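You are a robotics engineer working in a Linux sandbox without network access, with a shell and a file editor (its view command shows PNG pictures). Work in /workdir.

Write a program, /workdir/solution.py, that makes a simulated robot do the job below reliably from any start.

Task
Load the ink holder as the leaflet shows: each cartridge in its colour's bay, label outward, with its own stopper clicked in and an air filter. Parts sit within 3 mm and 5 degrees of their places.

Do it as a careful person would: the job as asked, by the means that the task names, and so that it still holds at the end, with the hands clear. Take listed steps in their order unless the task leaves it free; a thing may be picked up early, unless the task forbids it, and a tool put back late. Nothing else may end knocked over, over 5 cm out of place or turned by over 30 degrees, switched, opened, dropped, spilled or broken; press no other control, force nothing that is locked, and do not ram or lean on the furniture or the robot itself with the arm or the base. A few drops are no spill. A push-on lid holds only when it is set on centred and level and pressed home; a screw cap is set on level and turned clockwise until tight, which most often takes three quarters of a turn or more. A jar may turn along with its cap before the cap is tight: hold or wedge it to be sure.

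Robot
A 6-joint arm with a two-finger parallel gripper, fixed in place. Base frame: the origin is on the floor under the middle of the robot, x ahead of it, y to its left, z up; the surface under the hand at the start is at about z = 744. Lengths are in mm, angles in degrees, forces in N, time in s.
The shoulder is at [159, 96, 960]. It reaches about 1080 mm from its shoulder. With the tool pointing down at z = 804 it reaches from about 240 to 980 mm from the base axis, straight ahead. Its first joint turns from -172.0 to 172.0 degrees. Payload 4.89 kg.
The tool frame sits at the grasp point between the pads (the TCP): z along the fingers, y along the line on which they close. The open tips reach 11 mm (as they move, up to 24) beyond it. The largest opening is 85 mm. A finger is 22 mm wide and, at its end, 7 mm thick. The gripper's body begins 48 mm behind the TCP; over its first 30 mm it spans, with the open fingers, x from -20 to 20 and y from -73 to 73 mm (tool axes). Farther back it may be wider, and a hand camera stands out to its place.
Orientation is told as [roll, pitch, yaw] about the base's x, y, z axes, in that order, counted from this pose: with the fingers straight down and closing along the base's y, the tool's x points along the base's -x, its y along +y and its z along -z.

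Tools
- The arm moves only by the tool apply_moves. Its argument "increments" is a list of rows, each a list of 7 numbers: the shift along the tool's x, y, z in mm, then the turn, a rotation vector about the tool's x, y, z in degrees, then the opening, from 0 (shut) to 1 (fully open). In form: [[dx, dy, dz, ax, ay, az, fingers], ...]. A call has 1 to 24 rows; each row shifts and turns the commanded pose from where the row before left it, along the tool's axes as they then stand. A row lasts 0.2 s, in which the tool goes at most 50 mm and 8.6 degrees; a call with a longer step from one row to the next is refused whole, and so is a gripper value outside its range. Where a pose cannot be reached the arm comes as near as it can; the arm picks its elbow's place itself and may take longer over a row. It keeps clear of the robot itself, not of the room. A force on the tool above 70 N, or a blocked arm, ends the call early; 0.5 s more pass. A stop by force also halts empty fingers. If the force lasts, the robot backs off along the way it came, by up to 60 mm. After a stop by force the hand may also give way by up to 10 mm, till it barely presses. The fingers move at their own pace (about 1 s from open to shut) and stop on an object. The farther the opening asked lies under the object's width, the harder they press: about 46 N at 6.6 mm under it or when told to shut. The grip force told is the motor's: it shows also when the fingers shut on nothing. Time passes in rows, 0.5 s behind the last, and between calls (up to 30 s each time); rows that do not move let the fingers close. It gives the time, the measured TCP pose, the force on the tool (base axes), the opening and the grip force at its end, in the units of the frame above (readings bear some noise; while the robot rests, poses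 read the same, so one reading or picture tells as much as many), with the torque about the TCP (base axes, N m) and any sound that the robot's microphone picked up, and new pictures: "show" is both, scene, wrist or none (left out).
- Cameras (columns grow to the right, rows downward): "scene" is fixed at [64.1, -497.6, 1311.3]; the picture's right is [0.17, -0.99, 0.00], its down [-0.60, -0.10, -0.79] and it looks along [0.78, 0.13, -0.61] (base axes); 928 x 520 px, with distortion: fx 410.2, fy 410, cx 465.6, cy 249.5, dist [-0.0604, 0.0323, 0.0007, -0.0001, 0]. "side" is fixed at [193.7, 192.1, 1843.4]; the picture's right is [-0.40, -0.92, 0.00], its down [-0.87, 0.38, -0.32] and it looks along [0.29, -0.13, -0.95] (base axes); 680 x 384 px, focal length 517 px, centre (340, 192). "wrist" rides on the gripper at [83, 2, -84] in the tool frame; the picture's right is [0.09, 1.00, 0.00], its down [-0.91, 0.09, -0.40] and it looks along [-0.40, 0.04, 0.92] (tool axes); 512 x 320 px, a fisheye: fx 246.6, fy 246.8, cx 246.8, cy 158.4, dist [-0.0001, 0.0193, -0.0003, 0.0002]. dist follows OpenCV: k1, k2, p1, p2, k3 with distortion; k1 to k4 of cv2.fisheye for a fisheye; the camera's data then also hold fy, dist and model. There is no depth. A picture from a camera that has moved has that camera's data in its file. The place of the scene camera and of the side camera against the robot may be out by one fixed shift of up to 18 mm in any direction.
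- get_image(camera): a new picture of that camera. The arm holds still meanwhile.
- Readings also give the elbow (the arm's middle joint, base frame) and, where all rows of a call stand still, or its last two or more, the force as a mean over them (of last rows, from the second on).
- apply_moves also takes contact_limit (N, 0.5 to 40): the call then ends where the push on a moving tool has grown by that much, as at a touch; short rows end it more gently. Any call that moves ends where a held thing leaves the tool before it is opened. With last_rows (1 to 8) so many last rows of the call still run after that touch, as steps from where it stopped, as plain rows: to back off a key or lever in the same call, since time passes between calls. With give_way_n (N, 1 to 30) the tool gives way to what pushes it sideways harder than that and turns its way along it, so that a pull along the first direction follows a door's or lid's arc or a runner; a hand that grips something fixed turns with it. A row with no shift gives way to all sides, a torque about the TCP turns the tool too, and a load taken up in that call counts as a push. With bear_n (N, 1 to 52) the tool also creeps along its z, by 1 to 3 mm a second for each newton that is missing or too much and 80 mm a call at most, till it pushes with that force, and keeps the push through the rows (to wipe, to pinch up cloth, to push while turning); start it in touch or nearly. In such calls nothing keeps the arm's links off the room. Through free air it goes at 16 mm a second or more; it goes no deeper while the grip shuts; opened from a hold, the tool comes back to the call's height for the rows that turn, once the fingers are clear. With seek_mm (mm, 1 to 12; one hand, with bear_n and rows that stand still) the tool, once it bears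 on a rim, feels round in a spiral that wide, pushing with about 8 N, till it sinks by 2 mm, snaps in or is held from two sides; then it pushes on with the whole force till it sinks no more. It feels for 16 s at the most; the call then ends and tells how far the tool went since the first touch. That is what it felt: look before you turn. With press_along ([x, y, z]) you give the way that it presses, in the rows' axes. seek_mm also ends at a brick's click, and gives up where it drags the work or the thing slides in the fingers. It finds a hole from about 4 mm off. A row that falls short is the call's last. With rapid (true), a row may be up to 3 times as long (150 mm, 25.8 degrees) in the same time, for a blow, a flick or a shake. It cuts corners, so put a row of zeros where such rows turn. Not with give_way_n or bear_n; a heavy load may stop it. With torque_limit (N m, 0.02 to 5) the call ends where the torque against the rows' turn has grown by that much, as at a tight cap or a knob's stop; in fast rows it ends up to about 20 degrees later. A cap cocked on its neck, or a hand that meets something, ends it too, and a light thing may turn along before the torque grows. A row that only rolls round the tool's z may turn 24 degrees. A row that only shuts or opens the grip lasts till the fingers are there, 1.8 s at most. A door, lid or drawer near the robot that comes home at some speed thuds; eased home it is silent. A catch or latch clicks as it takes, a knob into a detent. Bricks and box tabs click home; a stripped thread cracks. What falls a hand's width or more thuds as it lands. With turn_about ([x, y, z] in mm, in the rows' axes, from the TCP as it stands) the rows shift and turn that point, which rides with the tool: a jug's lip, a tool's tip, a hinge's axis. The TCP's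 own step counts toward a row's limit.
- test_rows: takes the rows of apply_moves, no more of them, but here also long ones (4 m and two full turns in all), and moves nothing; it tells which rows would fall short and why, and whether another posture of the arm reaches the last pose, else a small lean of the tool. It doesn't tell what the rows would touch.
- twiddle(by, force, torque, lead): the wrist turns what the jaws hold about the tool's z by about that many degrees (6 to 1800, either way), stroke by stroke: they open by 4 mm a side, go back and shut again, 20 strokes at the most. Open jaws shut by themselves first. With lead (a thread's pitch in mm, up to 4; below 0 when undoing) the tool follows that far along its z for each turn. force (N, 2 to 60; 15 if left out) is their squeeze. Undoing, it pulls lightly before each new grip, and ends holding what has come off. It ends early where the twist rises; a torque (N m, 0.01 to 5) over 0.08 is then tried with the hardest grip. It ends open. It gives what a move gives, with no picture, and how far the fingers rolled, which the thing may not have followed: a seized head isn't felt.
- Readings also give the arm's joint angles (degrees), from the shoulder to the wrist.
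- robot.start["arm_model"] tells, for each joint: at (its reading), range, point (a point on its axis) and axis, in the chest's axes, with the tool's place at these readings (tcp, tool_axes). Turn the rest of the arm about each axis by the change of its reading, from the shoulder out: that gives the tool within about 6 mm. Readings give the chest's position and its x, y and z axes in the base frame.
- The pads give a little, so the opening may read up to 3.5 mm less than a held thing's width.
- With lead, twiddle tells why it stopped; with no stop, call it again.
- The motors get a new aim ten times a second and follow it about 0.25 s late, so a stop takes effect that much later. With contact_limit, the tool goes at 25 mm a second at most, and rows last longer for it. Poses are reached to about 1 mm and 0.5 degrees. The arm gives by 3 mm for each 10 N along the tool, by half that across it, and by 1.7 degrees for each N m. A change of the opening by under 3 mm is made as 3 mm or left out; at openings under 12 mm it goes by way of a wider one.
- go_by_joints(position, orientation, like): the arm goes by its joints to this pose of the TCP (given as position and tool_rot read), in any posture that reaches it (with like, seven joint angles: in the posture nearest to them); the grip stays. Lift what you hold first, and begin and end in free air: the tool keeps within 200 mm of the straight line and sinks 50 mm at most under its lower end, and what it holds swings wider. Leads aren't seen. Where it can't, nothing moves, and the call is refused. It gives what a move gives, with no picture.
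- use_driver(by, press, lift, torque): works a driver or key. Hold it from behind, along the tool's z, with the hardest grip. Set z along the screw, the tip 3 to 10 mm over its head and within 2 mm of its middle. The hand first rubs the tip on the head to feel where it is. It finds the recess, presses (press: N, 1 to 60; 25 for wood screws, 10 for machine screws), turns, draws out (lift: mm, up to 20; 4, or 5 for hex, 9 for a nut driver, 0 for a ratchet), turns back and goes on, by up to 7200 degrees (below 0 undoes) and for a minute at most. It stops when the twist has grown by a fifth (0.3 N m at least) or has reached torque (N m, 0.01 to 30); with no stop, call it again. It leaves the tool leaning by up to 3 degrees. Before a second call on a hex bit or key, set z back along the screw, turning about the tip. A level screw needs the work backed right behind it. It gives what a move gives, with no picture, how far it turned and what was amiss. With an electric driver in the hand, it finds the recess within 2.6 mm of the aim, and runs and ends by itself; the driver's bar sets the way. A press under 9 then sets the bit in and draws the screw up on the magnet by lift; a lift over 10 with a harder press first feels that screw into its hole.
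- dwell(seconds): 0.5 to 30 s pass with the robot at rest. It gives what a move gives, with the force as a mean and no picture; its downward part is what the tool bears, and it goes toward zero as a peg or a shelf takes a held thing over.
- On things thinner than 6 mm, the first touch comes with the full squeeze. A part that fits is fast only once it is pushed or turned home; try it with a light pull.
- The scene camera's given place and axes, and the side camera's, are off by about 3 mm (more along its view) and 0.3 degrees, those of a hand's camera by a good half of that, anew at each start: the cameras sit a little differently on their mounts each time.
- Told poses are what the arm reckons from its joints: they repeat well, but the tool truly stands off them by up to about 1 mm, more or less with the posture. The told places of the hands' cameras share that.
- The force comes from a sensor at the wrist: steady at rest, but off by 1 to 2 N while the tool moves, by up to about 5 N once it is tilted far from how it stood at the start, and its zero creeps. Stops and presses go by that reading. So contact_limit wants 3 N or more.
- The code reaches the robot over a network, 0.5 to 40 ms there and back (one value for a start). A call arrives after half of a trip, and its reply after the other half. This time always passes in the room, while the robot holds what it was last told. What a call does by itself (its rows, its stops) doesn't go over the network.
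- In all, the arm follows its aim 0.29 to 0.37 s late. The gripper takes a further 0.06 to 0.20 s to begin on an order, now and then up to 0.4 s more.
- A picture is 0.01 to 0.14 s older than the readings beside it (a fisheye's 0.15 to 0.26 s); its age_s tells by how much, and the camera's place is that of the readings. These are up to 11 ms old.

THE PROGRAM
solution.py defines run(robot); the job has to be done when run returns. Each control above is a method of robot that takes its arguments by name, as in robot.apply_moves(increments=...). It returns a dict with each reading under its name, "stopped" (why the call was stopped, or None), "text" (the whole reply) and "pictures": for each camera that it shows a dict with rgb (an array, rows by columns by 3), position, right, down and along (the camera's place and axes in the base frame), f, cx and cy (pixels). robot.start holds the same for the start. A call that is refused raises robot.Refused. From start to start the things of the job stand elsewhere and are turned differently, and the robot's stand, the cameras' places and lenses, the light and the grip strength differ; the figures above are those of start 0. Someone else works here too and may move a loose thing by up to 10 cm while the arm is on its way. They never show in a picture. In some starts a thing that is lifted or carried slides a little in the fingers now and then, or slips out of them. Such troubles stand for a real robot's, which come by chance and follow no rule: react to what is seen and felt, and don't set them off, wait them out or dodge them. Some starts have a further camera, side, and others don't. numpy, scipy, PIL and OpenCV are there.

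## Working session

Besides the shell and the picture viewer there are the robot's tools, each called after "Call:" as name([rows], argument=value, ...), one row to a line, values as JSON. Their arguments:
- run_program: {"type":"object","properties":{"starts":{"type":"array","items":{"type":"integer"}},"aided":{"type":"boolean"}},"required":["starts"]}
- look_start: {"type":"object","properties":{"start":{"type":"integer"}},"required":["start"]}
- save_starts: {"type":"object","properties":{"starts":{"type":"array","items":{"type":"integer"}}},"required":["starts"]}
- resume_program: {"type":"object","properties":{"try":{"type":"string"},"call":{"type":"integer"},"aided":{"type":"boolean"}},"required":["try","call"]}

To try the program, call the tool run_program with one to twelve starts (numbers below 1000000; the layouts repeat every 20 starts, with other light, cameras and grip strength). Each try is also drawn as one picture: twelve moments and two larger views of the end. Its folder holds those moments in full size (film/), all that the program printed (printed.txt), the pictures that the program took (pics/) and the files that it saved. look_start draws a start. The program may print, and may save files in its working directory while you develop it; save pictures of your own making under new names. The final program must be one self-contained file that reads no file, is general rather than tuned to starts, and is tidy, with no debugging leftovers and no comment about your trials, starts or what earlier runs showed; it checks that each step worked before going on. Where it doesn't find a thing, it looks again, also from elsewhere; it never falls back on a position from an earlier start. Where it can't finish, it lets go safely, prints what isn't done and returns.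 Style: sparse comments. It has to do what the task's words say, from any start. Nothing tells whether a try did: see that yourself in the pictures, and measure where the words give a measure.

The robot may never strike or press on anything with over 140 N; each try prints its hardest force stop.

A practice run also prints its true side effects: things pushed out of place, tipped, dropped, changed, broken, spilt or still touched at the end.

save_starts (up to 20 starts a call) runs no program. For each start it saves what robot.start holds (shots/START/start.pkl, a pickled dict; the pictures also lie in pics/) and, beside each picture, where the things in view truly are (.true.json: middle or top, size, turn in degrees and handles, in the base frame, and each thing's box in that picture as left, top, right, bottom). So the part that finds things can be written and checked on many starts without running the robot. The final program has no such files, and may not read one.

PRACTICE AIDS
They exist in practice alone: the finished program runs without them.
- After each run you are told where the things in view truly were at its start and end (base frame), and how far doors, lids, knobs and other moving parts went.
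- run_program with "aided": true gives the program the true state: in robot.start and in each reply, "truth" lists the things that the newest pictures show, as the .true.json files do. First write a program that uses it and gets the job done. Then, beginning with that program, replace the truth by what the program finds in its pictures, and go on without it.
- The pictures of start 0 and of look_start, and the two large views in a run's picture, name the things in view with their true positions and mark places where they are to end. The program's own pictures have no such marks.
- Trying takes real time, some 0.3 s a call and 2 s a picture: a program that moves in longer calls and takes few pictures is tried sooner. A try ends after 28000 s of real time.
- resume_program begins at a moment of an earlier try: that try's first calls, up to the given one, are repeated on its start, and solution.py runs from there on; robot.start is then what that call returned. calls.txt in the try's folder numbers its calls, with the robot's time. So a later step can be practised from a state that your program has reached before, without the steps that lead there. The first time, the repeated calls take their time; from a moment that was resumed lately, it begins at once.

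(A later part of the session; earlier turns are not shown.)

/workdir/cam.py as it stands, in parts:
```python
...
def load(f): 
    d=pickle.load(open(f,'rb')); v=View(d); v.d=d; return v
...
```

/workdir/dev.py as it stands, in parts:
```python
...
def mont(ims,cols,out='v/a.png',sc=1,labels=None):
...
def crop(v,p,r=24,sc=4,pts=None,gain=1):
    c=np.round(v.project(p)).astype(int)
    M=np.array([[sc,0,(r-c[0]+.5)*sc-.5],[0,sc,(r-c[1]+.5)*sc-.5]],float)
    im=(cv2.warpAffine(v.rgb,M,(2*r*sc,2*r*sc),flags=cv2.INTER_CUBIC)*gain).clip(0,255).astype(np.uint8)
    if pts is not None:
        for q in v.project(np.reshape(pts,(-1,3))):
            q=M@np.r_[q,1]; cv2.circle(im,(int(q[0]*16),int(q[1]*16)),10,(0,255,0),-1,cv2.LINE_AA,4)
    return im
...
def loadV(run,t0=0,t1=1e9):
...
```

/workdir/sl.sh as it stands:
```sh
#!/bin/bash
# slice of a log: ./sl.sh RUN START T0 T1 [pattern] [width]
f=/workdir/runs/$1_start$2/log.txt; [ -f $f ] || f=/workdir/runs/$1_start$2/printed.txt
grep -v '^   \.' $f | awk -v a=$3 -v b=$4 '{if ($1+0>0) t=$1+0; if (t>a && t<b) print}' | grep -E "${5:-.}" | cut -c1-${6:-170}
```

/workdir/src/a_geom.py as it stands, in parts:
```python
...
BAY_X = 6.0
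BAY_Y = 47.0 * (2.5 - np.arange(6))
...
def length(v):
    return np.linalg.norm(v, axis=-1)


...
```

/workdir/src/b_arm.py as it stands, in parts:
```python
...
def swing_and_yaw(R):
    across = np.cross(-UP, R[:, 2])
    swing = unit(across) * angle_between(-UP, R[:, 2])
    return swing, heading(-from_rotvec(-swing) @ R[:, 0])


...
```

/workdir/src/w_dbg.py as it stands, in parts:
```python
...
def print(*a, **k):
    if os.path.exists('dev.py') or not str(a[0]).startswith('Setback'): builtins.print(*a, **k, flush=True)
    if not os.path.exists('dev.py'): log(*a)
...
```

Call:
run_program(starts=[220,223,224,225,226,229,231,234,236,237,238,239], aided=true)

```text
start 220: the program ran to its end; ended at 896 s after 367 calls; force stops 0; side effects: none; picture: runs/022_start220/film.png
truly, at the start (base frame, mm): black ink cartridge middle [398.0, -54.0, 792.0], turned -179.0 degrees; air filter middle [590.0, -17.0, 772.0], turned -105.0 degrees; cyan ink cartridge middle [553.0, 124.0, 792.0], turned 72.0 degrees; air filter middle [367.0, -329.0, 760.0], turned -72.0 degrees; magenta ink cartridge middle [605.0, 357.0, 792.0], turned 160.0 degrees; air filter middle [345.0, -273.0, 760.0], turned -126.0 degrees; yellow ink cartridge middle [704.0, 160.0, 792.0], turned -150.0 degrees; air filter middle [643.0, -577.0, 760.0], turned 111.0 degrees; orange ink cartridge middle [502.0, 260.0, 792.0], turned -115.0 degrees; air filter middle [432.0, -208.0, 760.0], turned -125.0 degrees; grey ink cartridge middle [568.0, 283.0, 792.0], turned -11.0 degrees; air filter middle [721.0, -146.0, 754.0], turned 53.0 degrees; black stopper middle [456.0, -105.0, 752.0], turned 102.0 degrees; cyan stopper middle [418.0, -383.0, 752.0], turned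 -139.0 degrees; magenta stopper middle [686.0, -232.0, 752.0], turned 10.0 degrees; yellow stopper middle [487.0, -23.0, 752.0], turned -61.0 degrees
truly, at the end (base frame, mm): black ink cartridge middle [590.0, 80.0, 787.0], turned 92.0 degrees; air filter middle [421.0, 70.0, 754.0], turned 179.0 degrees; cyan ink cartridge middle [555.0, 136.0, 792.0], turned 95.0 degrees; air filter middle [367.0, -329.0, 760.0], turned -72.0 degrees; magenta ink cartridge middle [605.0, 357.0, 792.0], turned 160.0 degrees; air filter middle [345.0, -273.0, 760.0], turned -126.0 degrees; yellow ink cartridge middle [704.0, 160.0, 792.0], turned -150.0 degrees; air filter middle [643.0, -577.0, 760.0], turned 111.0 degrees; orange ink cartridge middle [502.0, 260.0, 792.0], turned -115.0 degrees; air filter middle [490.0, -134.0, 754.0], turned 120.0 degrees; grey ink cartridge middle [568.0, 283.0, 792.0], turned -11.0 degrees; air filter middle [406.0, -282.0, 754.0], turned -94.0 degrees; black stopper middle [426.0, 144.0, 752.0], turned 123.0 degrees; cyan stopper middle [418.0, -383.0, 752.0], turned -139.0 degrees; magenta stopper middle [686.0, -232.0, 752.0], turned 10.0 degrees; yellow stopper middle [407.0, -154.0, 752.0], turned 91.0 degrees
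Not done: cartridge for black, cyan, magenta, yellow, orange, grey; filter for black, cyan, magenta, yellow, orange, grey; stopper for black, cyan, magenta, yellow, orange, grey.

start 223: the program ran to its end; ended at 839 s after 361 calls; force stops 0; side effects: none; picture: runs/022_start223/film.png
truly, at the start (base frame, mm): black ink cartridge middle [515.0, 231.0, 782.0], turned -108.0 degrees; air filter middle [510.0, -9.0, 750.0], turned 179.0 degrees; cyan ink cartridge middle [709.0, 343.0, 782.0], turned 153.0 degrees; air filter middle [764.0, -2.0, 746.0], turned 14.0 degrees; magenta ink cartridge middle [700.0, 202.0, 782.0], turned -73.0 degrees; air filter middle [700.0, -68.0, 750.0], turned -24.0 degrees; yellow ink cartridge middle [422.0, 148.0, 782.0], turned -84.0 degrees; air filter middle [509.0, -114.0, 750.0], turned 96.0 degrees; orange ink cartridge middle [801.0, -18.0, 782.0], turned 24.0 degrees; air filter middle [768.0, -232.0, 750.0], turned 114.0 degrees; grey ink cartridge middle [615.0, 431.0, 782.0], turned 23.0 degrees; air filter middle [764.0, -295.0, 750.0], turned 42.0 degrees; black stopper middle [529.0, -418.0, 742.0], turned -87.0 degrees; cyan stopper middle [470.0, -141.0, 742.0], turned 93.0 degrees; magenta stopper middle [764.0, -347.0, 742.0], turned 92.0 degrees; yellow stopper middle [696.0, -397.0, 742.0], turned 127.0 degrees
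truly, at the end (base frame, mm): black ink cartridge middle [596.0, 178.0, 748.0], turned 48.0 degrees; air filter middle [510.0, -9.0, 750.0], turned 179.0 degrees; cyan ink cartridge middle [709.0, 343.0, 782.0], turned 153.0 degrees; air filter middle [346.0, 426.0, 744.0], turned -85.0 degrees; magenta ink cartridge middle [700.0, 202.0, 782.0], turned -73.0 degrees; air filter middle [700.0, -68.0, 750.0], turned -24.0 degrees; yellow ink cartridge middle [422.0, 148.0, 782.0], turned -84.0 degrees; air filter middle [509.0, -114.0, 750.0], turned 96.0 degrees; orange ink cartridge middle [801.0, -18.0, 782.0], turned 24.0 degrees; air filter middle [768.0, -232.0, 750.0], turned 114.0 degrees; grey ink cartridge middle [615.0, 431.0, 782.0], turned 23.0 degrees; air filter middle [764.0, -295.0, 750.0], turned 42.0 degrees; black stopper middle [529.0, -418.0, 742.0], turned -87.0 degrees; cyan stopper middle [470.0, -141.0, 742.0], turned 93.0 degrees; magenta stopper middle [483.0, -383.0, 742.0], turned -173.0 degrees; yellow stopper middle [696.0, -397.0, 742.0], turned 127.0 degrees
Not done: cartridge for black, cyan, magenta, yellow, orange, grey; filter for black, cyan, magenta, yellow, orange, grey; stopper for black, cyan, magenta, yellow, orange, grey.

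start 224: the program ran to its end; ended at 1258 s after 562 calls; force stops 0; side effects: none; picture: runs/022_start224/film.png
truly, at the start (base frame, mm): black ink cartridge middle [698.0, 100.0, 792.0], turned -82.0 degrees; air filter middle [619.0, -90.0, 760.0], turned 5.0 degrees; cyan ink cartridge middle [726.0, 195.0, 792.0], turned -102.0 degrees; air filter middle [756.0, -254.0, 760.0], turned -178.0 degrees; magenta ink cartridge middle [639.0, 309.0, 792.0], turned 99.0 degrees; air filter middle [807.0, -471.0, 760.0], turned 11.0 degrees; yellow ink cartridge middle [773.0, 85.0, 792.0], turned 167.0 degrees; air filter middle [584.0, -184.0, 760.0], turned -76.0 degrees; orange ink cartridge middle [867.0, 210.0, 792.0], turned 177.0 degrees; air filter middle [846.0, -295.0, 760.0], turned -35.0 degrees; grey ink cartridge middle [577.0, -10.0, 792.0], turned 64.0 degrees; air filter middle [835.0, -242.0, 760.0], turned 76.0 degrees; black stopper middle [561.0, -476.0, 752.0], turned 56.0 degrees; cyan stopper middle [546.0, -416.0, 752.0], turned 37.0 degrees; magenta stopper middle [571.0, -256.0, 752.0], turned -38.0 degrees; yellow stopper middle [758.0, -128.0, 752.0], turned 110.0 degrees
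truly, at the end (base frame, mm): black ink cartridge middle [701.0, 26.0, 804.0], turned -92.0 degrees; air filter middle [619.0, -90.0, 760.0], turned 5.0 degrees; cyan ink cartridge middle [699.0, -21.0, 804.0], turned -92.0 degrees; air filter middle [756.0, -254.0, 760.0], turned -178.0 degrees; magenta ink cartridge middle [697.0, -69.0, 804.0], turned -93.0 degrees; air filter middle [807.0, -471.0, 760.0], turned 11.0 degrees; yellow ink cartridge middle [696.0, -115.0, 804.0], turned -92.0 degrees; air filter middle [584.0, -184.0, 760.0], turned -76.0 degrees; orange ink cartridge middle [694.0, -162.0, 804.0], turned -92.0 degrees; air filter middle [846.0, -295.0, 760.0], turned -35.0 degrees; grey ink cartridge middle [692.0, -209.0, 804.0], turned -93.0 degrees; air filter middle [835.0, -242.0, 760.0], turned 76.0 degrees; black stopper middle [561.0, -476.0, 752.0], turned 56.0 degrees; cyan stopper middle [540.0, -114.0, 752.0], turned -95.0 degrees; magenta stopper middle [571.0, -256.0, 752.0], turned -38.0 degrees; yellow stopper middle [551.0, 116.0, 752.0], turned 91.0 degrees
Not done: filter for black, cyan, magenta, yellow, orange, grey; stopper for black, cyan, magenta, yellow, orange, grey.

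start 225: the program ran to its end; ended at 1001 s after 430 calls; force stops 0; side effects: none; picture: runs/022_start225/film.png
truly, at the start (base frame, mm): black ink cartridge middle [797.0, 171.0, 787.0], turned 127.0 degrees; air filter middle [823.0, -224.0, 755.0], turned 83.0 degrees; cyan ink cartridge middle [510.0, -52.0, 787.0], turned -16.0 degrees; air filter middle [757.0, -147.0, 755.0], turned 110.0 degrees; magenta ink cartridge middle [786.0, 265.0, 787.0], turned -72.0 degrees; air filter middle [714.0, -156.0, 755.0], turned -104.0 degrees; yellow ink cartridge middle [531.0, 171.0, 787.0], turned 105.0 degrees; air filter middle [817.0, -162.0, 755.0], turned -114.0 degrees; orange ink cartridge middle [559.0, 351.0, 787.0], turned 176.0 degrees; air filter middle [517.0, -233.0, 755.0], turned 19.0 degrees; grey ink cartridge middle [816.0, 66.0, 787.0], turned 153.0 degrees; air filter middle [689.0, -426.0, 755.0], turned -82.0 degrees; black stopper middle [648.0, -377.0, 747.0], turned -112.0 degrees; cyan stopper middle [519.0, -350.0, 747.0], turned -56.0 degrees; magenta stopper middle [591.0, -12.0, 747.0], turned -140.0 degrees; orange stopper middle [562.0, -184.0, 747.0], turned -1.0 degrees
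truly, at the end (base frame, mm): black ink cartridge middle [661.0, 133.0, 799.0], turned -88.0 degrees; air filter middle [823.0, -224.0, 755.0], turned 83.0 degrees; cyan ink cartridge middle [488.0, 64.0, 768.0], turned -13.0 degrees; air filter middle [757.0, -147.0, 755.0], turned 110.0 degrees; magenta ink cartridge middle [786.0, 265.0, 787.0], turned -72.0 degrees; air filter middle [714.0, -156.0, 755.0], turned -104.0 degrees; yellow ink cartridge middle [530.0, 174.0, 787.0], turned 101.0 degrees; air filter middle [817.0, -162.0, 755.0], turned -114.0 degrees; orange ink cartridge middle [559.0, 351.0, 787.0], turned 176.0 degrees; air filter middle [517.0, -233.0, 755.0], turned 19.0 degrees; grey ink cartridge middle [816.0, 66.0, 787.0], turned 153.0 degrees; air filter middle [689.0, -426.0, 755.0], turned -82.0 degrees; black stopper middle [648.0, -377.0, 747.0], turned -112.0 degrees; cyan stopper middle [519.0, -350.0, 747.0], turned -56.0 degrees; magenta stopper middle [147.0, -68.0, 53.0], turned -175.0 degrees; yellow stopper middle [501.0, 258.0, 747.0], turned -89.0 degrees
Not done: cartridge for cyan, magenta, yellow, orange, grey; filter for black, cyan, magenta, yellow, orange, grey; stopper for black, cyan, magenta, yellow, orange, grey.

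start 226: the program ran to its end; ended at 991 s after 434 calls; force stops 0; side effects: none; picture: runs/022_start226/film.png
truly, at the start (base frame, mm): black ink cartridge middle [433.0, 446.0, 787.0], turned 77.0 degrees; air filter middle [770.0, -93.0, 755.0], turned 5.0 degrees; cyan ink cartridge middle [679.0, 403.0, 787.0], turned 124.0 degrees; air filter middle [718.0, 71.0, 749.0], turned -61.0 degrees; magenta ink cartridge middle [735.0, 352.0, 787.0], turned -152.0 degrees; air filter middle [705.0, -28.0, 755.0], turned -21.0 degrees; yellow ink cartridge middle [748.0, 242.0, 787.0], turned -11.0 degrees; air filter middle [490.0, -10.0, 755.0], turned -94.0 degrees; orange ink cartridge middle [503.0, 237.0, 787.0], turned -131.0 degrees; air filter middle [798.0, -196.0, 755.0], turned -32.0 degrees; grey ink cartridge middle [584.0, 589.0, 787.0], turned -24.0 degrees; air filter middle [495.0, 80.0, 755.0], turned 52.0 degrees; black stopper middle [511.0, 153.0, 747.0], turned -74.0 degrees; cyan stopper middle [715.0, -232.0, 747.0], turned -41.0 degrees; magenta stopper middle [725.0, -270.0, 747.0], turned -87.0 degrees; yellow stopper middle [559.0, 120.0, 747.0], turned -87.0 degrees
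truly, at the end (base frame, mm): black ink cartridge middle [607.0, 239.0, 799.0], turned -83.0 degrees; air filter middle [770.0, -93.0, 755.0], turned 5.0 degrees; cyan ink cartridge middle [611.0, 192.0, 799.0], turned -84.0 degrees; air filter middle [446.0, 329.0, 750.0], turned 97.0 degrees; magenta ink cartridge middle [616.0, 146.0, 799.0], turned -83.0 degrees; air filter middle [705.0, -28.0, 755.0], turned -21.0 degrees; yellow ink cartridge middle [510.0, 442.0, 754.0], turned -9.0 degrees; air filter middle [490.0, -10.0, 755.0], turned -94.0 degrees; orange ink cartridge middle [503.0, 237.0, 787.0], turned -131.0 degrees; air filter middle [798.0, -196.0, 755.0], turned -32.0 degrees; grey ink cartridge middle [584.0, 589.0, 787.0], turned -24.0 degrees; air filter middle [495.0, 80.0, 755.0], turned 52.0 degrees; black stopper middle [491.0, -122.0, 748.0], turned -89.0 degrees; cyan stopper middle [715.0, -232.0, 747.0], turned -41.0 degrees; magenta stopper middle [725.0, -270.0, 747.0], turned -87.0 degrees; yellow stopper middle [474.0, 26.0, 748.0], turned -89.0 degrees
Not done: cartridge for yellow, orange, grey; filter for black, cyan, magenta, yellow, orange, grey; stopper for black, cyan, magenta, yellow, orange, grey.

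start 229: the program ran to its end; ended at 1007 s after 422 calls; force stops 0; side effects: none; picture: runs/022_start229/film.png
truly, at the start (base frame, mm): black ink cartridge middle [716.0, 265.0, 779.0], turned -66.0 degrees; air filter middle [821.0, -28.0, 741.0], turned -24.0 degrees; cyan ink cartridge middle [733.0, 357.0, 779.0], turned -92.0 degrees; air filter middle [917.0, -226.0, 747.0], turned 97.0 degrees; magenta ink cartridge middle [843.0, 335.0, 779.0], turned 71.0 degrees; air filter middle [913.0, -315.0, 747.0], turned 172.0 degrees; yellow ink cartridge middle [643.0, 257.0, 779.0], turned 13.0 degrees; air filter middle [801.0, 16.0, 743.0], turned 2.0 degrees; orange ink cartridge middle [829.0, 208.0, 779.0], turned 74.0 degrees; air filter middle [819.0, -400.0, 747.0], turned 15.0 degrees; grey ink cartridge middle [602.0, -23.0, 779.0], turned 44.0 degrees; air filter middle [910.0, -175.0, 747.0], turned 120.0 degrees; black stopper middle [654.0, -377.0, 739.0], turned -18.0 degrees; cyan stopper middle [856.0, -171.0, 739.0], turned 122.0 degrees; magenta stopper middle [888.0, -117.0, 739.0], turned -147.0 degrees; yellow stopper middle [909.0, 1.0, 739.0], turned 74.0 degrees
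truly, at the end (base frame, mm): black ink cartridge middle [607.0, 385.0, 745.0], turned 150.0 degrees; air filter middle [565.0, 351.0, 741.0], turned -86.0 degrees; cyan ink cartridge middle [733.0, 357.0, 779.0], turned -92.0 degrees; air filter middle [917.0, -226.0, 747.0], turned 97.0 degrees; magenta ink cartridge middle [843.0, 335.0, 779.0], turned 71.0 degrees; air filter middle [913.0, -315.0, 747.0], turned 172.0 degrees; yellow ink cartridge middle [579.0, 253.0, 745.0], turned 2.0 degrees; air filter middle [626.0, 79.0, 741.0], turned 99.0 degrees; orange ink cartridge middle [829.0, 208.0, 779.0], turned 74.0 degrees; air filter middle [819.0, -400.0, 747.0], turned 15.0 degrees; grey ink cartridge middle [602.0, -23.0, 779.0], turned 44.0 degrees; air filter middle [910.0, -175.0, 747.0], turned 120.0 degrees; black stopper middle [654.0, -377.0, 739.0], turned -18.0 degrees; cyan stopper middle [614.0, -248.0, 739.0], turned -102.0 degrees; magenta stopper middle [603.0, -124.0, 739.0], turned -85.0 degrees; yellow stopper middle [580.0, 148.0, 739.0], turned -89.0 degrees
Not done: cartridge for black, cyan, magenta, yellow, orange, grey; filter for black, cyan, magenta, yellow, orange, grey; stopper for black, cyan, magenta, yellow, orange, grey.

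start 231: the program ran to its end; ended at 982 s after 436 calls; force stops 0; side effects: none; picture: runs/022_start231/film.png
truly, at the start (base frame, mm): black ink cartridge middle [520.0, -10.0, 778.0], turned 176.0 degrees; air filter middle [629.0, -124.0, 746.0], turned -161.0 degrees; cyan ink cartridge middle [917.0, 319.0, 778.0], turned 6.0 degrees; air filter middle [819.0, -459.0, 746.0], turned -131.0 degrees; magenta ink cartridge middle [726.0, 271.0, 778.0], turned -16.0 degrees; yellow ink cartridge middle [820.0, 177.0, 778.0], turned -179.0 degrees; air filter middle [580.0, -533.0, 746.0], turned -94.0 degrees; orange ink cartridge middle [823.0, 31.0, 778.0], turned 80.0 degrees; air filter middle [489.0, -219.0, 746.0], turned 121.0 degrees; grey ink cartridge middle [606.0, 194.0, 778.0], turned -93.0 degrees; air filter middle [771.0, -310.0, 746.0], turned -138.0 degrees; black stopper middle [551.0, -469.0, 738.0], turned 3.0 degrees; cyan stopper middle [775.0, -562.0, 738.0], turned -99.0 degrees; magenta stopper middle [861.0, -235.0, 740.0], turned 66.0 degrees; yellow stopper middle [819.0, -152.0, 738.0], turned 91.0 degrees; orange stopper middle [549.0, -395.0, 738.0], turned 62.0 degrees
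truly, at the end (base frame, mm): black ink cartridge middle [600.0, -18.0, 744.0], turned 15.0 degrees; air filter middle [629.0, -124.0, 746.0], turned -161.0 degrees; cyan ink cartridge middle [917.0, 319.0, 778.0], turned 6.0 degrees; air filter middle [819.0, -459.0, 746.0], turned -131.0 degrees; magenta ink cartridge middle [726.0, 271.0, 778.0], turned -16.0 degrees; air filter middle [560.0, -217.0, 740.0], turned -102.0 degrees; yellow ink cartridge middle [820.0, 177.0, 778.0], turned -179.0 degrees; air filter middle [580.0, -533.0, 746.0], turned -94.0 degrees; orange ink cartridge middle [823.0, 31.0, 778.0], turned 80.0 degrees; air filter middle [489.0, -219.0, 746.0], turned 121.0 degrees; grey ink cartridge middle [606.0, 194.0, 778.0], turned -93.0 degrees; air filter middle [837.0, -338.0, 740.0], turned -127.0 degrees; black stopper middle [522.0, -466.0, 738.0], turned -103.0 degrees; cyan stopper middle [537.0, -345.0, 738.0], turned -100.0 degrees; magenta stopper middle [861.0, -235.0, 740.0], turned 66.0 degrees; yellow stopper middle [558.0, -163.0, 738.0], turned 84.0 degrees
Not done: cartridge for black, cyan, magenta, yellow, orange, grey; filter for black, cyan, magenta, yellow, orange, grey; stopper for black, cyan, magenta, yellow, orange, grey.

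start 234: the program ran to its end; ended at 684 s after 297 calls; force stops 0; side effects: none; picture: runs/022_start234/film.png
truly, at the start (base frame, mm): black ink cartridge middle [670.0, 110.0, 782.0], turned 77.0 degrees; air filter middle [878.0, -386.0, 750.0], turned 133.0 degrees; cyan ink cartridge middle [736.0, 308.0, 782.0], turned -46.0 degrees; air filter middle [669.0, -210.0, 750.0], turned 165.0 degrees; magenta ink cartridge middle [549.0, -116.0, 782.0], turned 12.0 degrees; air filter middle [689.0, -504.0, 750.0], turned -46.0 degrees; yellow ink cartridge middle [720.0, 217.0, 782.0], turned -57.0 degrees; air filter middle [609.0, -236.0, 750.0], turned 103.0 degrees; orange ink cartridge middle [843.0, 90.0, 782.0], turned 173.0 degrees; air filter middle [690.0, -147.0, 750.0], turned -17.0 degrees; grey ink cartridge middle [774.0, 113.0, 782.0], turned -79.0 degrees; air filter middle [827.0, -263.0, 750.0], turned -90.0 degrees; black stopper middle [583.0, -367.0, 742.0], turned 157.0 degrees; cyan stopper middle [705.0, -270.0, 742.0], turned 31.0 degrees; magenta stopper middle [635.0, -530.0, 742.0], turned -99.0 degrees; yellow stopper middle [901.0, -257.0, 742.0], turned 21.0 degrees
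truly, at the end (base frame, mm): black ink cartridge middle [762.0, 9.0, 794.0], turned -92.0 degrees; air filter middle [878.0, -386.0, 750.0], turned 133.0 degrees; cyan ink cartridge middle [774.0, -38.0, 805.0], turned -92.0 degrees; air filter middle [669.0, -210.0, 750.0], turned 165.0 degrees; magenta ink cartridge middle [549.0, -116.0, 782.0], turned 12.0 degrees; air filter middle [689.0, -504.0, 750.0], turned -46.0 degrees; yellow ink cartridge middle [720.0, 217.0, 782.0], turned -57.0 degrees; air filter middle [609.0, -236.0, 750.0], turned 103.0 degrees; orange ink cartridge middle [843.0, 90.0, 782.0], turned 173.0 degrees; air filter middle [690.0, -147.0, 750.0], turned -17.0 degrees; grey ink cartridge middle [774.0, 113.0, 782.0], turned -79.0 degrees; air filter middle [827.0, -263.0, 750.0], turned -90.0 degrees; black stopper middle [583.0, -367.0, 742.0], turned 157.0 degrees; cyan stopper middle [595.0, -305.0, 742.0], turned -95.0 degrees; magenta stopper middle [635.0, -530.0, 742.0], turned -99.0 degrees; yellow stopper middle [607.0, 0.0, 742.0], turned 92.0 degrees
Not done: cartridge for cyan, magenta, yellow, orange, grey; filter for black, cyan, magenta, yellow, orange, grey; stopper for black, cyan, magenta, yellow, orange, grey.

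start 236: the program ran to its end; ended at 1026 s after 486 calls; force stops 0; side effects: ink yellow stopper on the floor; picture: runs/022_start236/film.png
truly, at the start (base frame, mm): black ink cartridge middle [485.0, 318.0, 781.0], turned -58.0 degrees; air filter middle [623.0, -459.0, 749.0], turned 121.0 degrees; cyan ink cartridge middle [667.0, 385.0, 781.0], turned -180.0 degrees; air filter middle [432.0, -348.0, 743.0], turned 91.0 degrees; magenta ink cartridge middle [474.0, 114.0, 781.0], turned -146.0 degrees; air filter middle [705.0, -204.0, 749.0], turned 178.0 degrees; yellow ink cartridge middle [654.0, 205.0, 781.0], turned 175.0 degrees; air filter middle [382.0, -397.0, 749.0], turned 153.0 degrees; orange ink cartridge middle [461.0, 246.0, 781.0], turned 91.0 degrees; air filter middle [458.0, -52.0, 749.0], turned 116.0 degrees; grey ink cartridge middle [760.0, 132.0, 781.0], turned 179.0 degrees; air filter middle [713.0, -383.0, 749.0], turned -70.0 degrees; black stopper middle [470.0, -1.0, 741.0], turned -42.0 degrees; cyan stopper middle [537.0, -127.0, 741.0], turned 74.0 degrees; magenta stopper middle [721.0, -299.0, 741.0], turned -5.0 degrees; yellow stopper middle [437.0, -96.0, 741.0], turned -71.0 degrees
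truly, at the end (base frame, mm): black ink cartridge middle [627.0, 97.0, 793.0], turned -92.0 degrees; air filter middle [623.0, -459.0, 749.0], turned 121.0 degrees; cyan ink cartridge middle [490.0, 361.0, 748.0], turned -131.0 degrees; air filter middle [432.0, -348.0, 743.0], turned 91.0 degrees; magenta ink cartridge middle [474.0, 114.0, 781.0], turned -146.0 degrees; air filter middle [705.0, -204.0, 749.0], turned 178.0 degrees; yellow ink cartridge middle [654.0, 205.0, 781.0], turned 175.0 degrees; air filter middle [382.0, -397.0, 749.0], turned 153.0 degrees; orange ink cartridge middle [461.0, 246.0, 781.0], turned 91.0 degrees; air filter middle [458.0, -52.0, 749.0], turned 116.0 degrees; grey ink cartridge middle [760.0, 132.0, 781.0], turned 179.0 degrees; air filter middle [713.0, -383.0, 749.0], turned -70.0 degrees; black stopper middle [470.0, -1.0, 741.0], turned -42.0 degrees; cyan stopper middle [443.0, -117.0, 741.0], turned -62.0 degrees; magenta stopper middle [465.0, -166.0, 741.0], turned 93.0 degrees; yellow stopper middle [254.0, -1133.0, 1.0], turned 177.0 degrees
Not done: cartridge for cyan, magenta, yellow, orange, grey; filter for black, cyan, magenta, yellow, orange, grey; stopper for black, cyan, magenta, yellow, orange, grey.

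start 237: the program ran to its end; ended at 915 s after 397 calls; force stops 0; side effects: ink black stopper on the floor; picture: runs/022_start237/film.png
truly, at the start (base frame, mm): black ink cartridge middle [628.0, 390.0, 782.0], turned -143.0 degrees; air filter middle [388.0, -204.0, 750.0], turned -164.0 degrees; cyan ink cartridge middle [689.0, 187.0, 782.0], turned -116.0 degrees; air filter middle [656.0, 110.0, 750.0], turned -140.0 degrees; magenta ink cartridge middle [361.0, 273.0, 782.0], turned 176.0 degrees; air filter middle [568.0, -366.0, 750.0], turned 22.0 degrees; yellow ink cartridge middle [425.0, 208.0, 782.0], turned 5.0 degrees; air filter middle [389.0, -306.0, 750.0], turned -32.0 degrees; orange ink cartridge middle [568.0, 275.0, 782.0], turned -19.0 degrees; air filter middle [695.0, -277.0, 750.0], turned 23.0 degrees; grey ink cartridge middle [590.0, 544.0, 782.0], turned -101.0 degrees; air filter middle [522.0, -375.0, 750.0], turned -92.0 degrees; black stopper middle [736.0, -25.0, 742.0], turned -99.0 degrees; cyan stopper middle [720.0, -162.0, 742.0], turned 120.0 degrees; magenta stopper middle [410.0, -123.0, 742.0], turned 25.0 degrees; yellow stopper middle [431.0, 22.0, 742.0], turned 161.0 degrees
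truly, at the end (base frame, mm): black ink cartridge middle [581.0, 173.0, 794.0], turned -92.0 degrees; air filter middle [388.0, -204.0, 750.0], turned -164.0 degrees; cyan ink cartridge middle [417.0, 316.0, 763.0], turned -43.0 degrees; air filter middle [656.0, 110.0, 750.0], turned -140.0 degrees; magenta ink cartridge middle [360.0, 273.0, 782.0], turned 179.0 degrees; air filter middle [568.0, -366.0, 750.0], turned 22.0 degrees; yellow ink cartridge middle [425.0, 208.0, 782.0], turned 5.0 degrees; air filter middle [389.0, -306.0, 750.0], turned -32.0 degrees; orange ink cartridge middle [590.0, 252.0, 782.0], turned -6.0 degrees; air filter middle [695.0, -277.0, 750.0], turned 23.0 degrees; grey ink cartridge middle [590.0, 544.0, 782.0], turned -101.0 degrees; air filter middle [522.0, -375.0, 750.0], turned -92.0 degrees; black stopper middle [-252.0, 454.0, 2.0], turned -81.0 degrees; cyan stopper middle [422.0, 84.0, 742.0], turned -98.0 degrees; magenta stopper middle [410.0, -123.0, 742.0], turned 25.0 degrees; yellow stopper middle [431.0, 22.0, 742.0], turned 161.0 degrees
Not done: cartridge for cyan, magenta, yellow, orange, grey; filter for black, cyan, magenta, yellow, orange, grey; stopper for black, cyan, magenta, yellow, orange, grey.

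start 238: the program ran to its end; ended at 947 s after 399 calls; force stops 0; side effects: none; picture: runs/022_start238/film.png
truly, at the start (base frame, mm): black ink cartridge middle [643.0, 243.0, 797.0], turned -139.0 degrees; air filter middle [820.0, -50.0, 765.0], turned -136.0 degrees; cyan ink cartridge middle [826.0, 132.0, 797.0], turned -172.0 degrees; air filter middle [807.0, -265.0, 765.0], turned -134.0 degrees; magenta ink cartridge middle [566.0, 73.0, 797.0], turned -90.0 degrees; air filter middle [570.0, -270.0, 765.0], turned -162.0 degrees; yellow ink cartridge middle [664.0, 77.0, 797.0], turned -91.0 degrees; air filter middle [575.0, -22.0, 765.0], turned 17.0 degrees; orange ink cartridge middle [773.0, 253.0, 797.0], turned -156.0 degrees; air filter middle [878.0, -267.0, 765.0], turned 103.0 degrees; grey ink cartridge middle [631.0, 396.0, 797.0], turned -59.0 degrees; air filter middle [626.0, -261.0, 765.0], turned 149.0 degrees; black stopper middle [614.0, -505.0, 757.0], turned 146.0 degrees; cyan stopper middle [563.0, -385.0, 757.0], turned -56.0 degrees; magenta stopper middle [639.0, -44.0, 757.0], turned -77.0 degrees; yellow stopper middle [612.0, -197.0, 757.0], turned 14.0 degrees
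truly, at the end (base frame, mm): black ink cartridge middle [624.0, 311.0, 763.0], turned -3.0 degrees; air filter middle [778.0, -134.0, 761.0], turned -11.0 degrees; cyan ink cartridge middle [828.0, 135.0, 797.0], turned -173.0 degrees; air filter middle [807.0, -265.0, 765.0], turned -134.0 degrees; magenta ink cartridge middle [566.0, 73.0, 797.0], turned -90.0 degrees; air filter middle [570.0, -270.0, 765.0], turned -162.0 degrees; yellow ink cartridge middle [664.0, 77.0, 797.0], turned -91.0 degrees; air filter middle [575.0, -22.0, 765.0], turned 17.0 degrees; orange ink cartridge middle [773.0, 253.0, 797.0], turned -156.0 degrees; air filter middle [878.0, -267.0, 765.0], turned 103.0 degrees; grey ink cartridge middle [631.0, 396.0, 797.0], turned -59.0 degrees; air filter middle [626.0, -261.0, 765.0], turned 149.0 degrees; black stopper middle [614.0, -505.0, 757.0], turned 146.0 degrees; cyan stopper middle [563.0, -385.0, 757.0], turned -56.0 degrees; magenta stopper middle [568.0, -110.0, 757.0], turned 96.0 degrees; yellow stopper middle [568.0, -187.0, 757.0], turned -99.0 degrees
Not done: cartridge for black, cyan, magenta, yellow, orange, grey; filter for black, cyan, magenta, yellow, orange, grey; stopper for black, cyan, magenta, yellow, orange, grey.

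start 239: the program ran to its end; ended at 997 s after 429 calls; force stops 0; side effects: none; picture: runs/022_start239/film.png
truly, at the start (base frame, mm): black ink cartridge middle [809.0, 455.0, 789.0], turned -175.0 degrees; air filter middle [692.0, -444.0, 757.0], turned 136.0 degrees; cyan ink cartridge middle [676.0, 383.0, 789.0], turned 101.0 degrees; air filter middle [739.0, -167.0, 757.0], turned -113.0 degrees; magenta ink cartridge middle [812.0, 251.0, 789.0], turned 92.0 degrees; air filter middle [539.0, -52.0, 757.0], turned 80.0 degrees; yellow ink cartridge middle [518.0, 186.0, 789.0], turned 80.0 degrees; air filter middle [436.0, -52.0, 757.0], turned -152.0 degrees; orange ink cartridge middle [657.0, 251.0, 789.0], turned -83.0 degrees; air filter middle [541.0, -97.0, 757.0], turned 20.0 degrees; grey ink cartridge middle [538.0, 305.0, 789.0], turned -180.0 degrees; air filter middle [436.0, -167.0, 757.0], turned -90.0 degrees; black stopper middle [614.0, -164.0, 749.0], turned 3.0 degrees; cyan stopper middle [761.0, -218.0, 749.0], turned 73.0 degrees; magenta stopper middle [587.0, -26.0, 749.0], turned -140.0 degrees; yellow stopper middle [741.0, 48.0, 749.0], turned 66.0 degrees
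truly, at the end (base frame, mm): black ink cartridge middle [670.0, 132.0, 801.0], turned -95.0 degrees; air filter middle [692.0, -444.0, 757.0], turned 136.0 degrees; cyan ink cartridge middle [630.0, 105.0, 835.0], turned -94.0 degrees; air filter middle [739.0, -167.0, 757.0], turned -113.0 degrees; magenta ink cartridge middle [812.0, 251.0, 789.0], turned 92.0 degrees; air filter middle [539.0, -52.0, 757.0], turned 80.0 degrees; yellow ink cartridge middle [518.0, 186.0, 789.0], turned 80.0 degrees; air filter middle [436.0, -52.0, 757.0], turned -152.0 degrees; orange ink cartridge middle [657.0, 251.0, 789.0], turned -83.0 degrees; air filter middle [541.0, -97.0, 757.0], turned 20.0 degrees; grey ink cartridge middle [538.0, 305.0, 789.0], turned -180.0 degrees; air filter middle [436.0, -167.0, 757.0], turned -90.0 degrees; black stopper middle [511.0, 79.0, 749.0], turned 115.0 degrees; cyan stopper middle [489.0, -149.0, 749.0], turned -102.0 degrees; magenta stopper middle [504.0, 25.0, 749.0], turned -100.0 degrees; yellow stopper middle [540.0, 429.0, 749.0], turned 92.0 degrees
Not done: cartridge for cyan, magenta, yellow, orange, grey; filter for black, cyan, magenta, yellow, orange, grey; stopper for black, cyan, magenta, yellow, orange, grey.
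```

```bash
cd /workdir && ./sl.sh 022 225 100 300 'inspect|take|put|Setb|STOP|TEXT' 180; echo; ./sl.sh 022 236 100 330 'inspect|take|put|Setb|STOP|TEXT' 180; echo;  ./sl.sh 022 237 100 240 'inspect|take|put|Setb|STOP|TEXT' 180
```

```text
 161 inspect True stopper orange [-100.5 -196.2    7.5] tilt 90 head -4 [-3.  7.  6.] orange [ 0.2  0.2 -0.3] 91
 177 take stopper orange sq False lean 90 hold 4.0 [ 2.5 -3.8 17. ] -> [ 2.6 -3.3 17. ] left -1.5 open 34.5 w 20.4 68.9
 189 put down [-149.8 -302.8   25.3] left -0.1 20.4
 208 inspect True stopper magenta [-71.9 -27.4   7.5] tilt 90 head -143 [-4. 11. -7.] magenta [-0.6  0.1 -0.3] 91
 227 take stopper magenta sq False lean 90 hold 4.0 [ 3.1  0.  17.1] -> [ 3.   0.3 17. ] left -1.2 open 33.0 w 17.5 69.0
 252 put down [-156.1   51.5   25.4] left 0.2 17.5
 280 inspect True stopper yellow [62.2 -9.4  7.5] tilt 90 head 6 [-4.  2. 12.] yellow [ 0.   0.6 -0.3] 91
 295 take stopper yellow sq True lean 78 hold 4.2 [ 2.  -0.  19.8] -> [ 1.6  0.  22.4] left 2.7 open 29.0 w 14.4 69.0

 226 STOP stopped in row 3: the held thing left the tool [   5.  -117.6   71.3] [-0.1, -0.1, 88.7]
 274 Setback: a stray part does not come out of its bay.
 291 inspect True stopper magenta [ 113.2 -277.3    7.5] tilt 90 head -2 [-3. 12. -7.] magenta [-0.2  0.8  0. ] 91
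 308 take stopper magenta sq True lean 90 hold 4.5 [ 0.   0.  17.2] -> [ 0.6 -0.3 17.2] left -1.2 open 29.0 w 14.8 75.0
 319 put down [-154.1 -150.    25.5] left -0.5 14.8

 167 inspect True stopper cyan [ 156.5 -208.6    7.5] tilt 90 head 122 [-3. -9. -4.] cyan [-0.2  0.2  0.1] 91
 189 take stopper cyan sq False lean -72 hold 4.0 [-5.3  3.9 22. ] -> [-5.4  3.5 22. ] left -0.9 open 34.0 w 20.1 75.6
 203 put down [-149.9   13.    27.5] left -0.4 20.1
 238 inspect True stopper black [172.6 -73.9   7.5] tilt 90 head 3 [-8. -0. -0.] black [ 0.5 -0.2  0.1] 91
```

```bash
cd /workdir && for s in 220 223 224 225 226 229 231 234 236 237 238 239; do grep -E -B1 'STOP.*left the tool' runs/022_start$s/log.txt | cut -c1-150 | sed "s/^/$s/; s/stopped in //; s/the held thing left the tool//"; done | grep -v -- '--$'
```

```text
224 498 take cartridge magenta sq True lean 0 hold 3.7 [ 0.  -0.  -6.1] -> [ 0.1 -0.5 -6.9] left -0.8 open 42.0 w 28.1 94.3
224 500 STOP row 6:  [-67.2 347.6 132.4] [0.3, -0.2, -16.4]
229 282 inspect True stopper cyan [  96.5 -192.1    7.5] tilt 90 head 116 [ -3. -13.  -3.] cyan [-0.7  1.2 -0.2] 91
229 298 STOP row 3:  [  95.3 -189.9   24.2] [0.0, -0.1, -58.6]
236 224 fish left 14.8 [-0.5  1.   3.1] [-2.1  1.  11.5] 0.0
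236 226 STOP row 3:  [   5.  -117.6   71.3] [-0.1, -0.1, 88.7]
236 354 take stopper cyan sq False lean -81 hold 4.0 [ 0.8  4.  18.6] -> [ 0.1  4.1 18.6] left -1.5 open 34.0 w 20.0 75.9
236 358 STOP row 20:  [-114.6 -103.1   69.1] [-0.1, -9.2, 88.8]
237 646 inspect True cartridge cyan [-108.6  166.9   12.4] tilt 90 head -135  cyan [0.1 0.1 1.8] 90
237 651 STOP row 3:  [ -8. 198. 129.] [0.9, -18.3, 39.0]
237 669 inspect True cartridge cyan [-108.6  167.1   13.7] tilt 90 head -135  cyan [ 0.  -0.   0.9] 90
237 674 STOP row 3:  [ -8.5 198.3 129.1] [1.2, -18.7, 38.9]
```

```bash
cd /workdir && ./sl.sh 022 236 100 276 'fish|bays|search' 330; ./sl.sh 022 237 230 420 'take|put|Setb|STOP|TEXT|CHAOS|search' 400 | head -8; grep -H TEXT runs/022_*/log.txt | cut -c10-70 | tr '\n' ';'; OMP_NUM_THREADS=1 python - <<'EOF'
from dev import *
for s,n in ((225,'magenta stopper'),(236,'yellow stopper'),(237,'black stopper')):
    L=pickle.load(open(f'runs/022_start{s}/V.pkl','rb')); last=np.zeros(3); o=[]
    for e in L:
        for t in e['truth']:
            if t['name']==n:
                seen=e['clock']
                if length(t['centre']-last)>2: o.append(f"{e['clock']}:{t['centre'].round()}"); last=t['centre']
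    print(s,*o,seen)
EOF
```

```text
 105 search [('c', 'black', -140, 336, 95, 0), ('c', 'yellow', 31, 226, 95, 0), ('c', 'grey', 139, 156, 95, 0), ('c', 'cyan', 40, 406, 95, 0), ('c', 'orange', -162, 263, 95, 0), ('c', 'magenta', -146, 131, 95, 0), ('f', None, 15, -439, 18, 0), ('f', None, 90, -182, 18, 0), ('f', None, -159, -36, 19, 0), ('s', 'magenta', 113, -27
 144 bays [0.1 0.1 0.1 0.1 0.1 0.8]
 163 fish left 12.6 [0.6 0.1 4.4] [-0.3  0.   6.3] 0.0
 178 fish left 12.3 [-0.1  0.2  3.8] [0.3 0.7 5.4] 0.0
 194 fish left 12.2 [0.4 0.7 3.1] [0.4 0.9 4. ] 0.0
 209 fish left 12.4 [0.1 0.5 3.5] [-0.5  0.3  5.6] 0.0
 224 fish left 14.8 [-0.5  1.   3.1] [-2.1  1.  11.5] 0.0
 238 fish left 12.7 [-0.4  1.8  3.8] [-0.3  1.4  1.6] 0.0
 254 fish left 12.5 [0.2 0.5 3.9] [-0.   0.7  2.2] 0.0
 269 fish left 12.4 [-0.8  0.5  4. ] [-1.   0.3  2.8] 0.0
 263 take stopper black sq True lean 115 hold 3.4 [ 3.   0.  20.1] -> [ 2.9 -0.1 20.2] left 0.9 open 29.0 w 14.7 75.5
 280 put down [-152.6  300.    29.2] left 1.2 14.7
 312 take cartridge black sq True lean 0 hold 3.7 [ 0.   0.  -6.1] -> [-0.2 -0.1 -6.5] left -0.4 open 42.0 w 27.9 74.2
 360 take cartridge cyan sq True lean 0 hold 3.7 [-0.  -0.  -6.1] -> [ 0.1 -0.2 -6.9] left -0.8 open 42.0 w 27.9 73.6
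 366 CHAOS drop cyan [  6.9  67.9 145.8]
 371 Setback: it slipped out of the fingers.
start225/log.txt: 402 TEXT heard: thud;start229/log.txt: 996 TEXT heard: thud;start236/log.txt: 360 TEXT heard: thud;start236/log.txt: 362 TEXT heard: thud;start236/log.txt: 866 TEXT heard: thud;start237/log.txt: 516 TEXT heard: thud;start237/log.txt: 905 TEXT heard: thud;225 3.6:[591. -12. 747.] 38.0:[-69. -25.   7.] 273.7:[-149.   48.    7.] 414.0:[-515.  -66. -687.] 1000.7
236 2.9:[437. -96. 741.] 36.0:[-179.  -79.    8.] 367.2:[ -341. -1120.  -732.] 1026.0
237 3.5:[736. -25. 742.] 37.2:[169. -74.   8.] 295.2:[-145.  300.    8.] 914.6:[-837.  366. -732.] 914.6
```

```bash
cd /workdir && OMP_NUM_THREADS=1 python - <<'EOF'
from dev import *
V=loadV('022_start236',140,276); print([(v.clock,*v.tool.p.round()) for v in V][:3], swing_and_yaw(V[1].tool.R))
p=np.array([BAY_X,BAY_Y[5],20.])
mont([crop(v,p,50,2,gain=2.2) for v in V[:10]],5)
EOF
```

```text
[(141.7, np.float64(73.0), np.float64(-75.0), np.float64(71.0)), (144.5, np.float64(73.0), np.float64(-122.0), np.float64(70.0)), (167.0, np.float64(6.0), np.float64(-118.0), np.float64(75.0))] (array([-0.1, 10. ,  0. ]), 0.0032010020344757284)
```

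View /workdir/v/a.png

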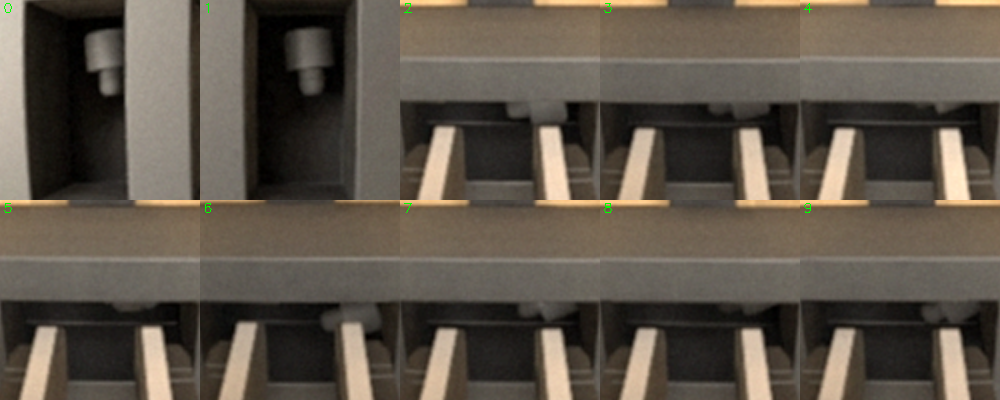

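```bash
cd /workdir; f(){ echo "== $1"; ./sl.sh 022 $1 $2 $3 'CHAOS|inspect.*cart|take cart|drag|Setb|fallen |DONE|met' 135 | sed 's/cartridge //; s/inspect/i/; s/Setback: //' | head -${4:-14}; }; f 225 380 1000; f 226 500 1000; f 229 500 1010 10;  f 231 400 1000 10; f 236 480 1030 10; f 237 370 915 16
```

```text
== 225
 381 i True cyan [-151.9  -62.3   95. ] tilt 0 head 73  cyan [ 0.2  0.2 -0.3] 0
 395 take cyan sq True lean 0 hold 3.7 [ 0.   0.  -6.1] -> [ 0.4 -0.4 -6.7] left -0.5 open 42.0 w 28.1 67.5
 400 CHAOS drop cyan [-78.3  -0.1 145.9]
 405 it slipped out of the fingers.
 534   fallen 0.65 [-0.2 -0.5  2.4] [-0.2 -0.9 -0.3]
 534 i True cyan [-116.   136.    15.2] tilt 88 head 75  cyan [ 0.  -0.   0.3] 90
 550 take cyan sq True lean 103 hold 2.8 [-19.5  -0.   14.5] -> [-19.3   1.3  15.1] left 0.6 open 70.0 w 55.9 68.2
 583   fallen 0.68 [-0.5  0.2 -1.3] [-0.3 -1.  -0.3]
 583 i True cyan [-145.   -22.3   12.9] tilt 90 head -90  cyan [-0.1  0.6  1.7] 90
 598 take cyan sq True lean 45 hold 2.7 [-14.   -0.   -1.1] -> [-14.2  -0.1  -0.7] left 0.5 open 70.0 w 55.9 67.6
 626 i True cyan [-143.5   24.1   95. ] tilt 0 head -0  cyan [-0.2  0.6 -0.3] 0
 639 take cyan sq True lean 0 hold 3.7 [ 0.  -0.  -6.1] -> [-0.1  0.2 -5.2] left 0.9 open 42.0 w 28.1 67.5
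 644 CHAOS drop cyan [-34.1  58.  148. ]
 649 it slipped out of the fingers.
== 226
 506 i True yellow [147.5 104.   95. ] tilt 0 head 73  yellow [ 0.5 -0.4 -0.2] 0
 521 take yellow sq True lean 0 hold 3.7 [ 0.  -0.  -6.1] -> [ 0.2  0.5 -7. ] left -0.8 open 42.0 w 27.9 55.5
 525 CHAOS drop yellow [ 86.   29.1 146.1]
 530 it slipped out of the fingers.
 659   fallen 0.56 [-0.1  0.7  0.9] [-0.2  0.1  1.3]
 659 i True yellow [190.2  98.2  28.7] tilt 93 head 21  yellow [ 0.5 -0.9  0.4] 93
 677 take yellow sq True lean 93 hold 3.1 [-20.   -0.   14.8] -> [-19.7  -0.2  14.7] left -0.2 open 42.0 w 27.9 55.7
 684 CHAOS drop yellow [-30.4 239.   86.4]
 689 it slipped out of the fingers.
 814   fallen 0.62 [ 0.1 -0.1 -0.1] [-0.1  0.1  1.3]
 814 i True yellow [ 17.5 205.3  28.8] tilt 90 head -24  yellow [ 0.8 -0.1 -0.2] 90
 828 take yellow sq True lean 90 hold 3.1 [-20.    0.   13.7] -> [-20.   -0.2  13.9] left 0.1 open 42.0 w 27.9 55.3
 832 CHAOS drop yellow [-65.9 240.1  86.5]
 837 it slipped out of the fingers.
== 229
 590   fallen 0.56 [-0.1 -0.1  1.4] [-0.6  0.   0. ]
 590 i True black [-17.5 195.   13.1] tilt 109 head -15  black [-0.3  1.   0.6] 110
 604 take black sq True lean 109 hold 2.8 [-33.1   0.   21.4] -> [-32.7  -0.4  22. ] left 0.6 open 70.0 w 56.1 47.1
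 609 CHAOS drop black [-86.  281.5  79. ]
 614 it slipped out of the fingers.
 744   fallen 0.58 [ 0.3 -1.5 -0.6] [-0.6  0.1 -0. ]
 744 i True black [-26.7 301.4  12.4] tilt 113 head 22  black [0.  0.5 0.7] 113
 760 take black sq True lean 113 hold 2.8 [-18.5   0.   17.6] -> [-18.2   0.   17.7] left 0.2 open 70.0 w 56.1 47.3
 766 CHAOS drop black [-136.2  415.2   75. ]
 771 it slipped out of the fingers.
== 231
 493 i True black [-207.2  101.5   95. ] tilt 0 head -87  black [ 0.6 -0.4 -0.2] 0
 508 take black sq True lean 0 hold 3.7 [ 0.  -0.  -6.1] -> [ 0.3 -0.2 -5.6] left 0.5 open 42.0 w 28.0 31.2
 512 CHAOS drop black [-93.6 110.1 147.9]
 517 it slipped out of the fingers.
 640   fallen 0.55 [-0.2  0.7 -0.6] [-0.6  0.   0. ]
 640 i True black [-78.5 224.2  13.4] tilt 89 head -6  black [0.2 0.1 0.4] 90
 654 take black sq True lean 44 hold 2.8 [-24.5   0.  -12.2] -> [-25.3   0.2 -11.7] left 0.8 open 70.0 w 56.0 31.6
 659 CHAOS drop black [-132.5  201.5  122. ]
 664 it slipped out of the fingers.
 790   fallen 0.49 [-0.2  0.5  0.1] [-0.6  0.   0. ]
== 236
 485 take cyan sq True lean 0 hold 3.7 [ 0.  -0.  -6.1] -> [ 0.1 -0.4 -6.5] left -0.3 open 42.0 w 28.0 73.8
 494 CHAOS drop cyan [-37.7  70.3 145.8]
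 498 it slipped out of the fingers.
 617 i True cyan [-36.8  69.8 140.7] tilt 0 head -8  cyan [ 0.4 -0.1  0.3] 0
 629 take cyan sq True lean 0 hold 3.7 [ 0.  -0.  -6.1] -> [ 0.2  0.1 -6.3] left -0.1 open 42.0 w 28.0 73.8
 632 CHAOS drop cyan [-22.5  67.5 146.4]
 637 it slipped out of the fingers.
 760   fallen 0.60 [-0.7 -0.4  1. ] [-0.3 -0.9 -0.3]
 760 i True cyan [  5.6 -19.2  59.8] tilt 87 head -85  cyan [-0.2  0.4  2.8] 90
 773 take cyan sq True lean 87 hold 2.8 [-20.   0.   9.] -> [-20.2  -0.2   8.7] left -0.3 open 70.0 w 56.0 74.1
== 237
 371 it slipped out of the fingers.
 495   fallen 0.64 [-0.7 -0.2 -0. ] [-0.3 -1.  -0.3]
 495 i True cyan [  8.4 -12.9  59.4] tilt 90 head -88  cyan [-0.3 -0.1  1.2] 90
 508 take cyan sq True lean 90 hold 2.8 [-20.   -0.    9.9] -> [-19.7  -0.3   9.8] left -0.1 open 70.0 w 56.1 74.5
 514 CHAOS drop cyan [-82.1 122.9 120.7]
 519 it slipped out of the fingers.
 646   fallen 0.64 [-0.  -0.7 -0.9] [-0.3 -0.8 -0.3]
 646 i True cyan [-108.6  166.9   12.4] tilt 90 head -135  cyan [0.1 0.1 1.8] 90
 651 the arm stopped: stopped in row 3: the held thing left the tool; the commanded pose is now the measured one.
 669   fallen 0.64 [0.  0.2 1.2] [-0.3 -0.8 -0.3]
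 669 i True cyan [-108.6  167.1   13.7] tilt 90 head -135  cyan [ 0.  -0.   0.9] 90
 674 the arm stopped: stopped in row 3: the held thing left the tool; the commanded pose is now the measured one.
 692   fallen 0.65 [-0.  0.  0.] [-0.3 -0.8 -0.3]
 692 i True cyan [-108.6  167.1   13.7] tilt 90 head -135  cyan [ 0.  -0.   0.9] 90
 707 drag [-42.4  42.4   0. ] left 5.1 [-42.9  41.5  -0.1] [0.5 0.4 4.4]
 729   fallen 0.64 [-0.5 -0.9  0.5] [-0.2 -0.8 -0.3]
```

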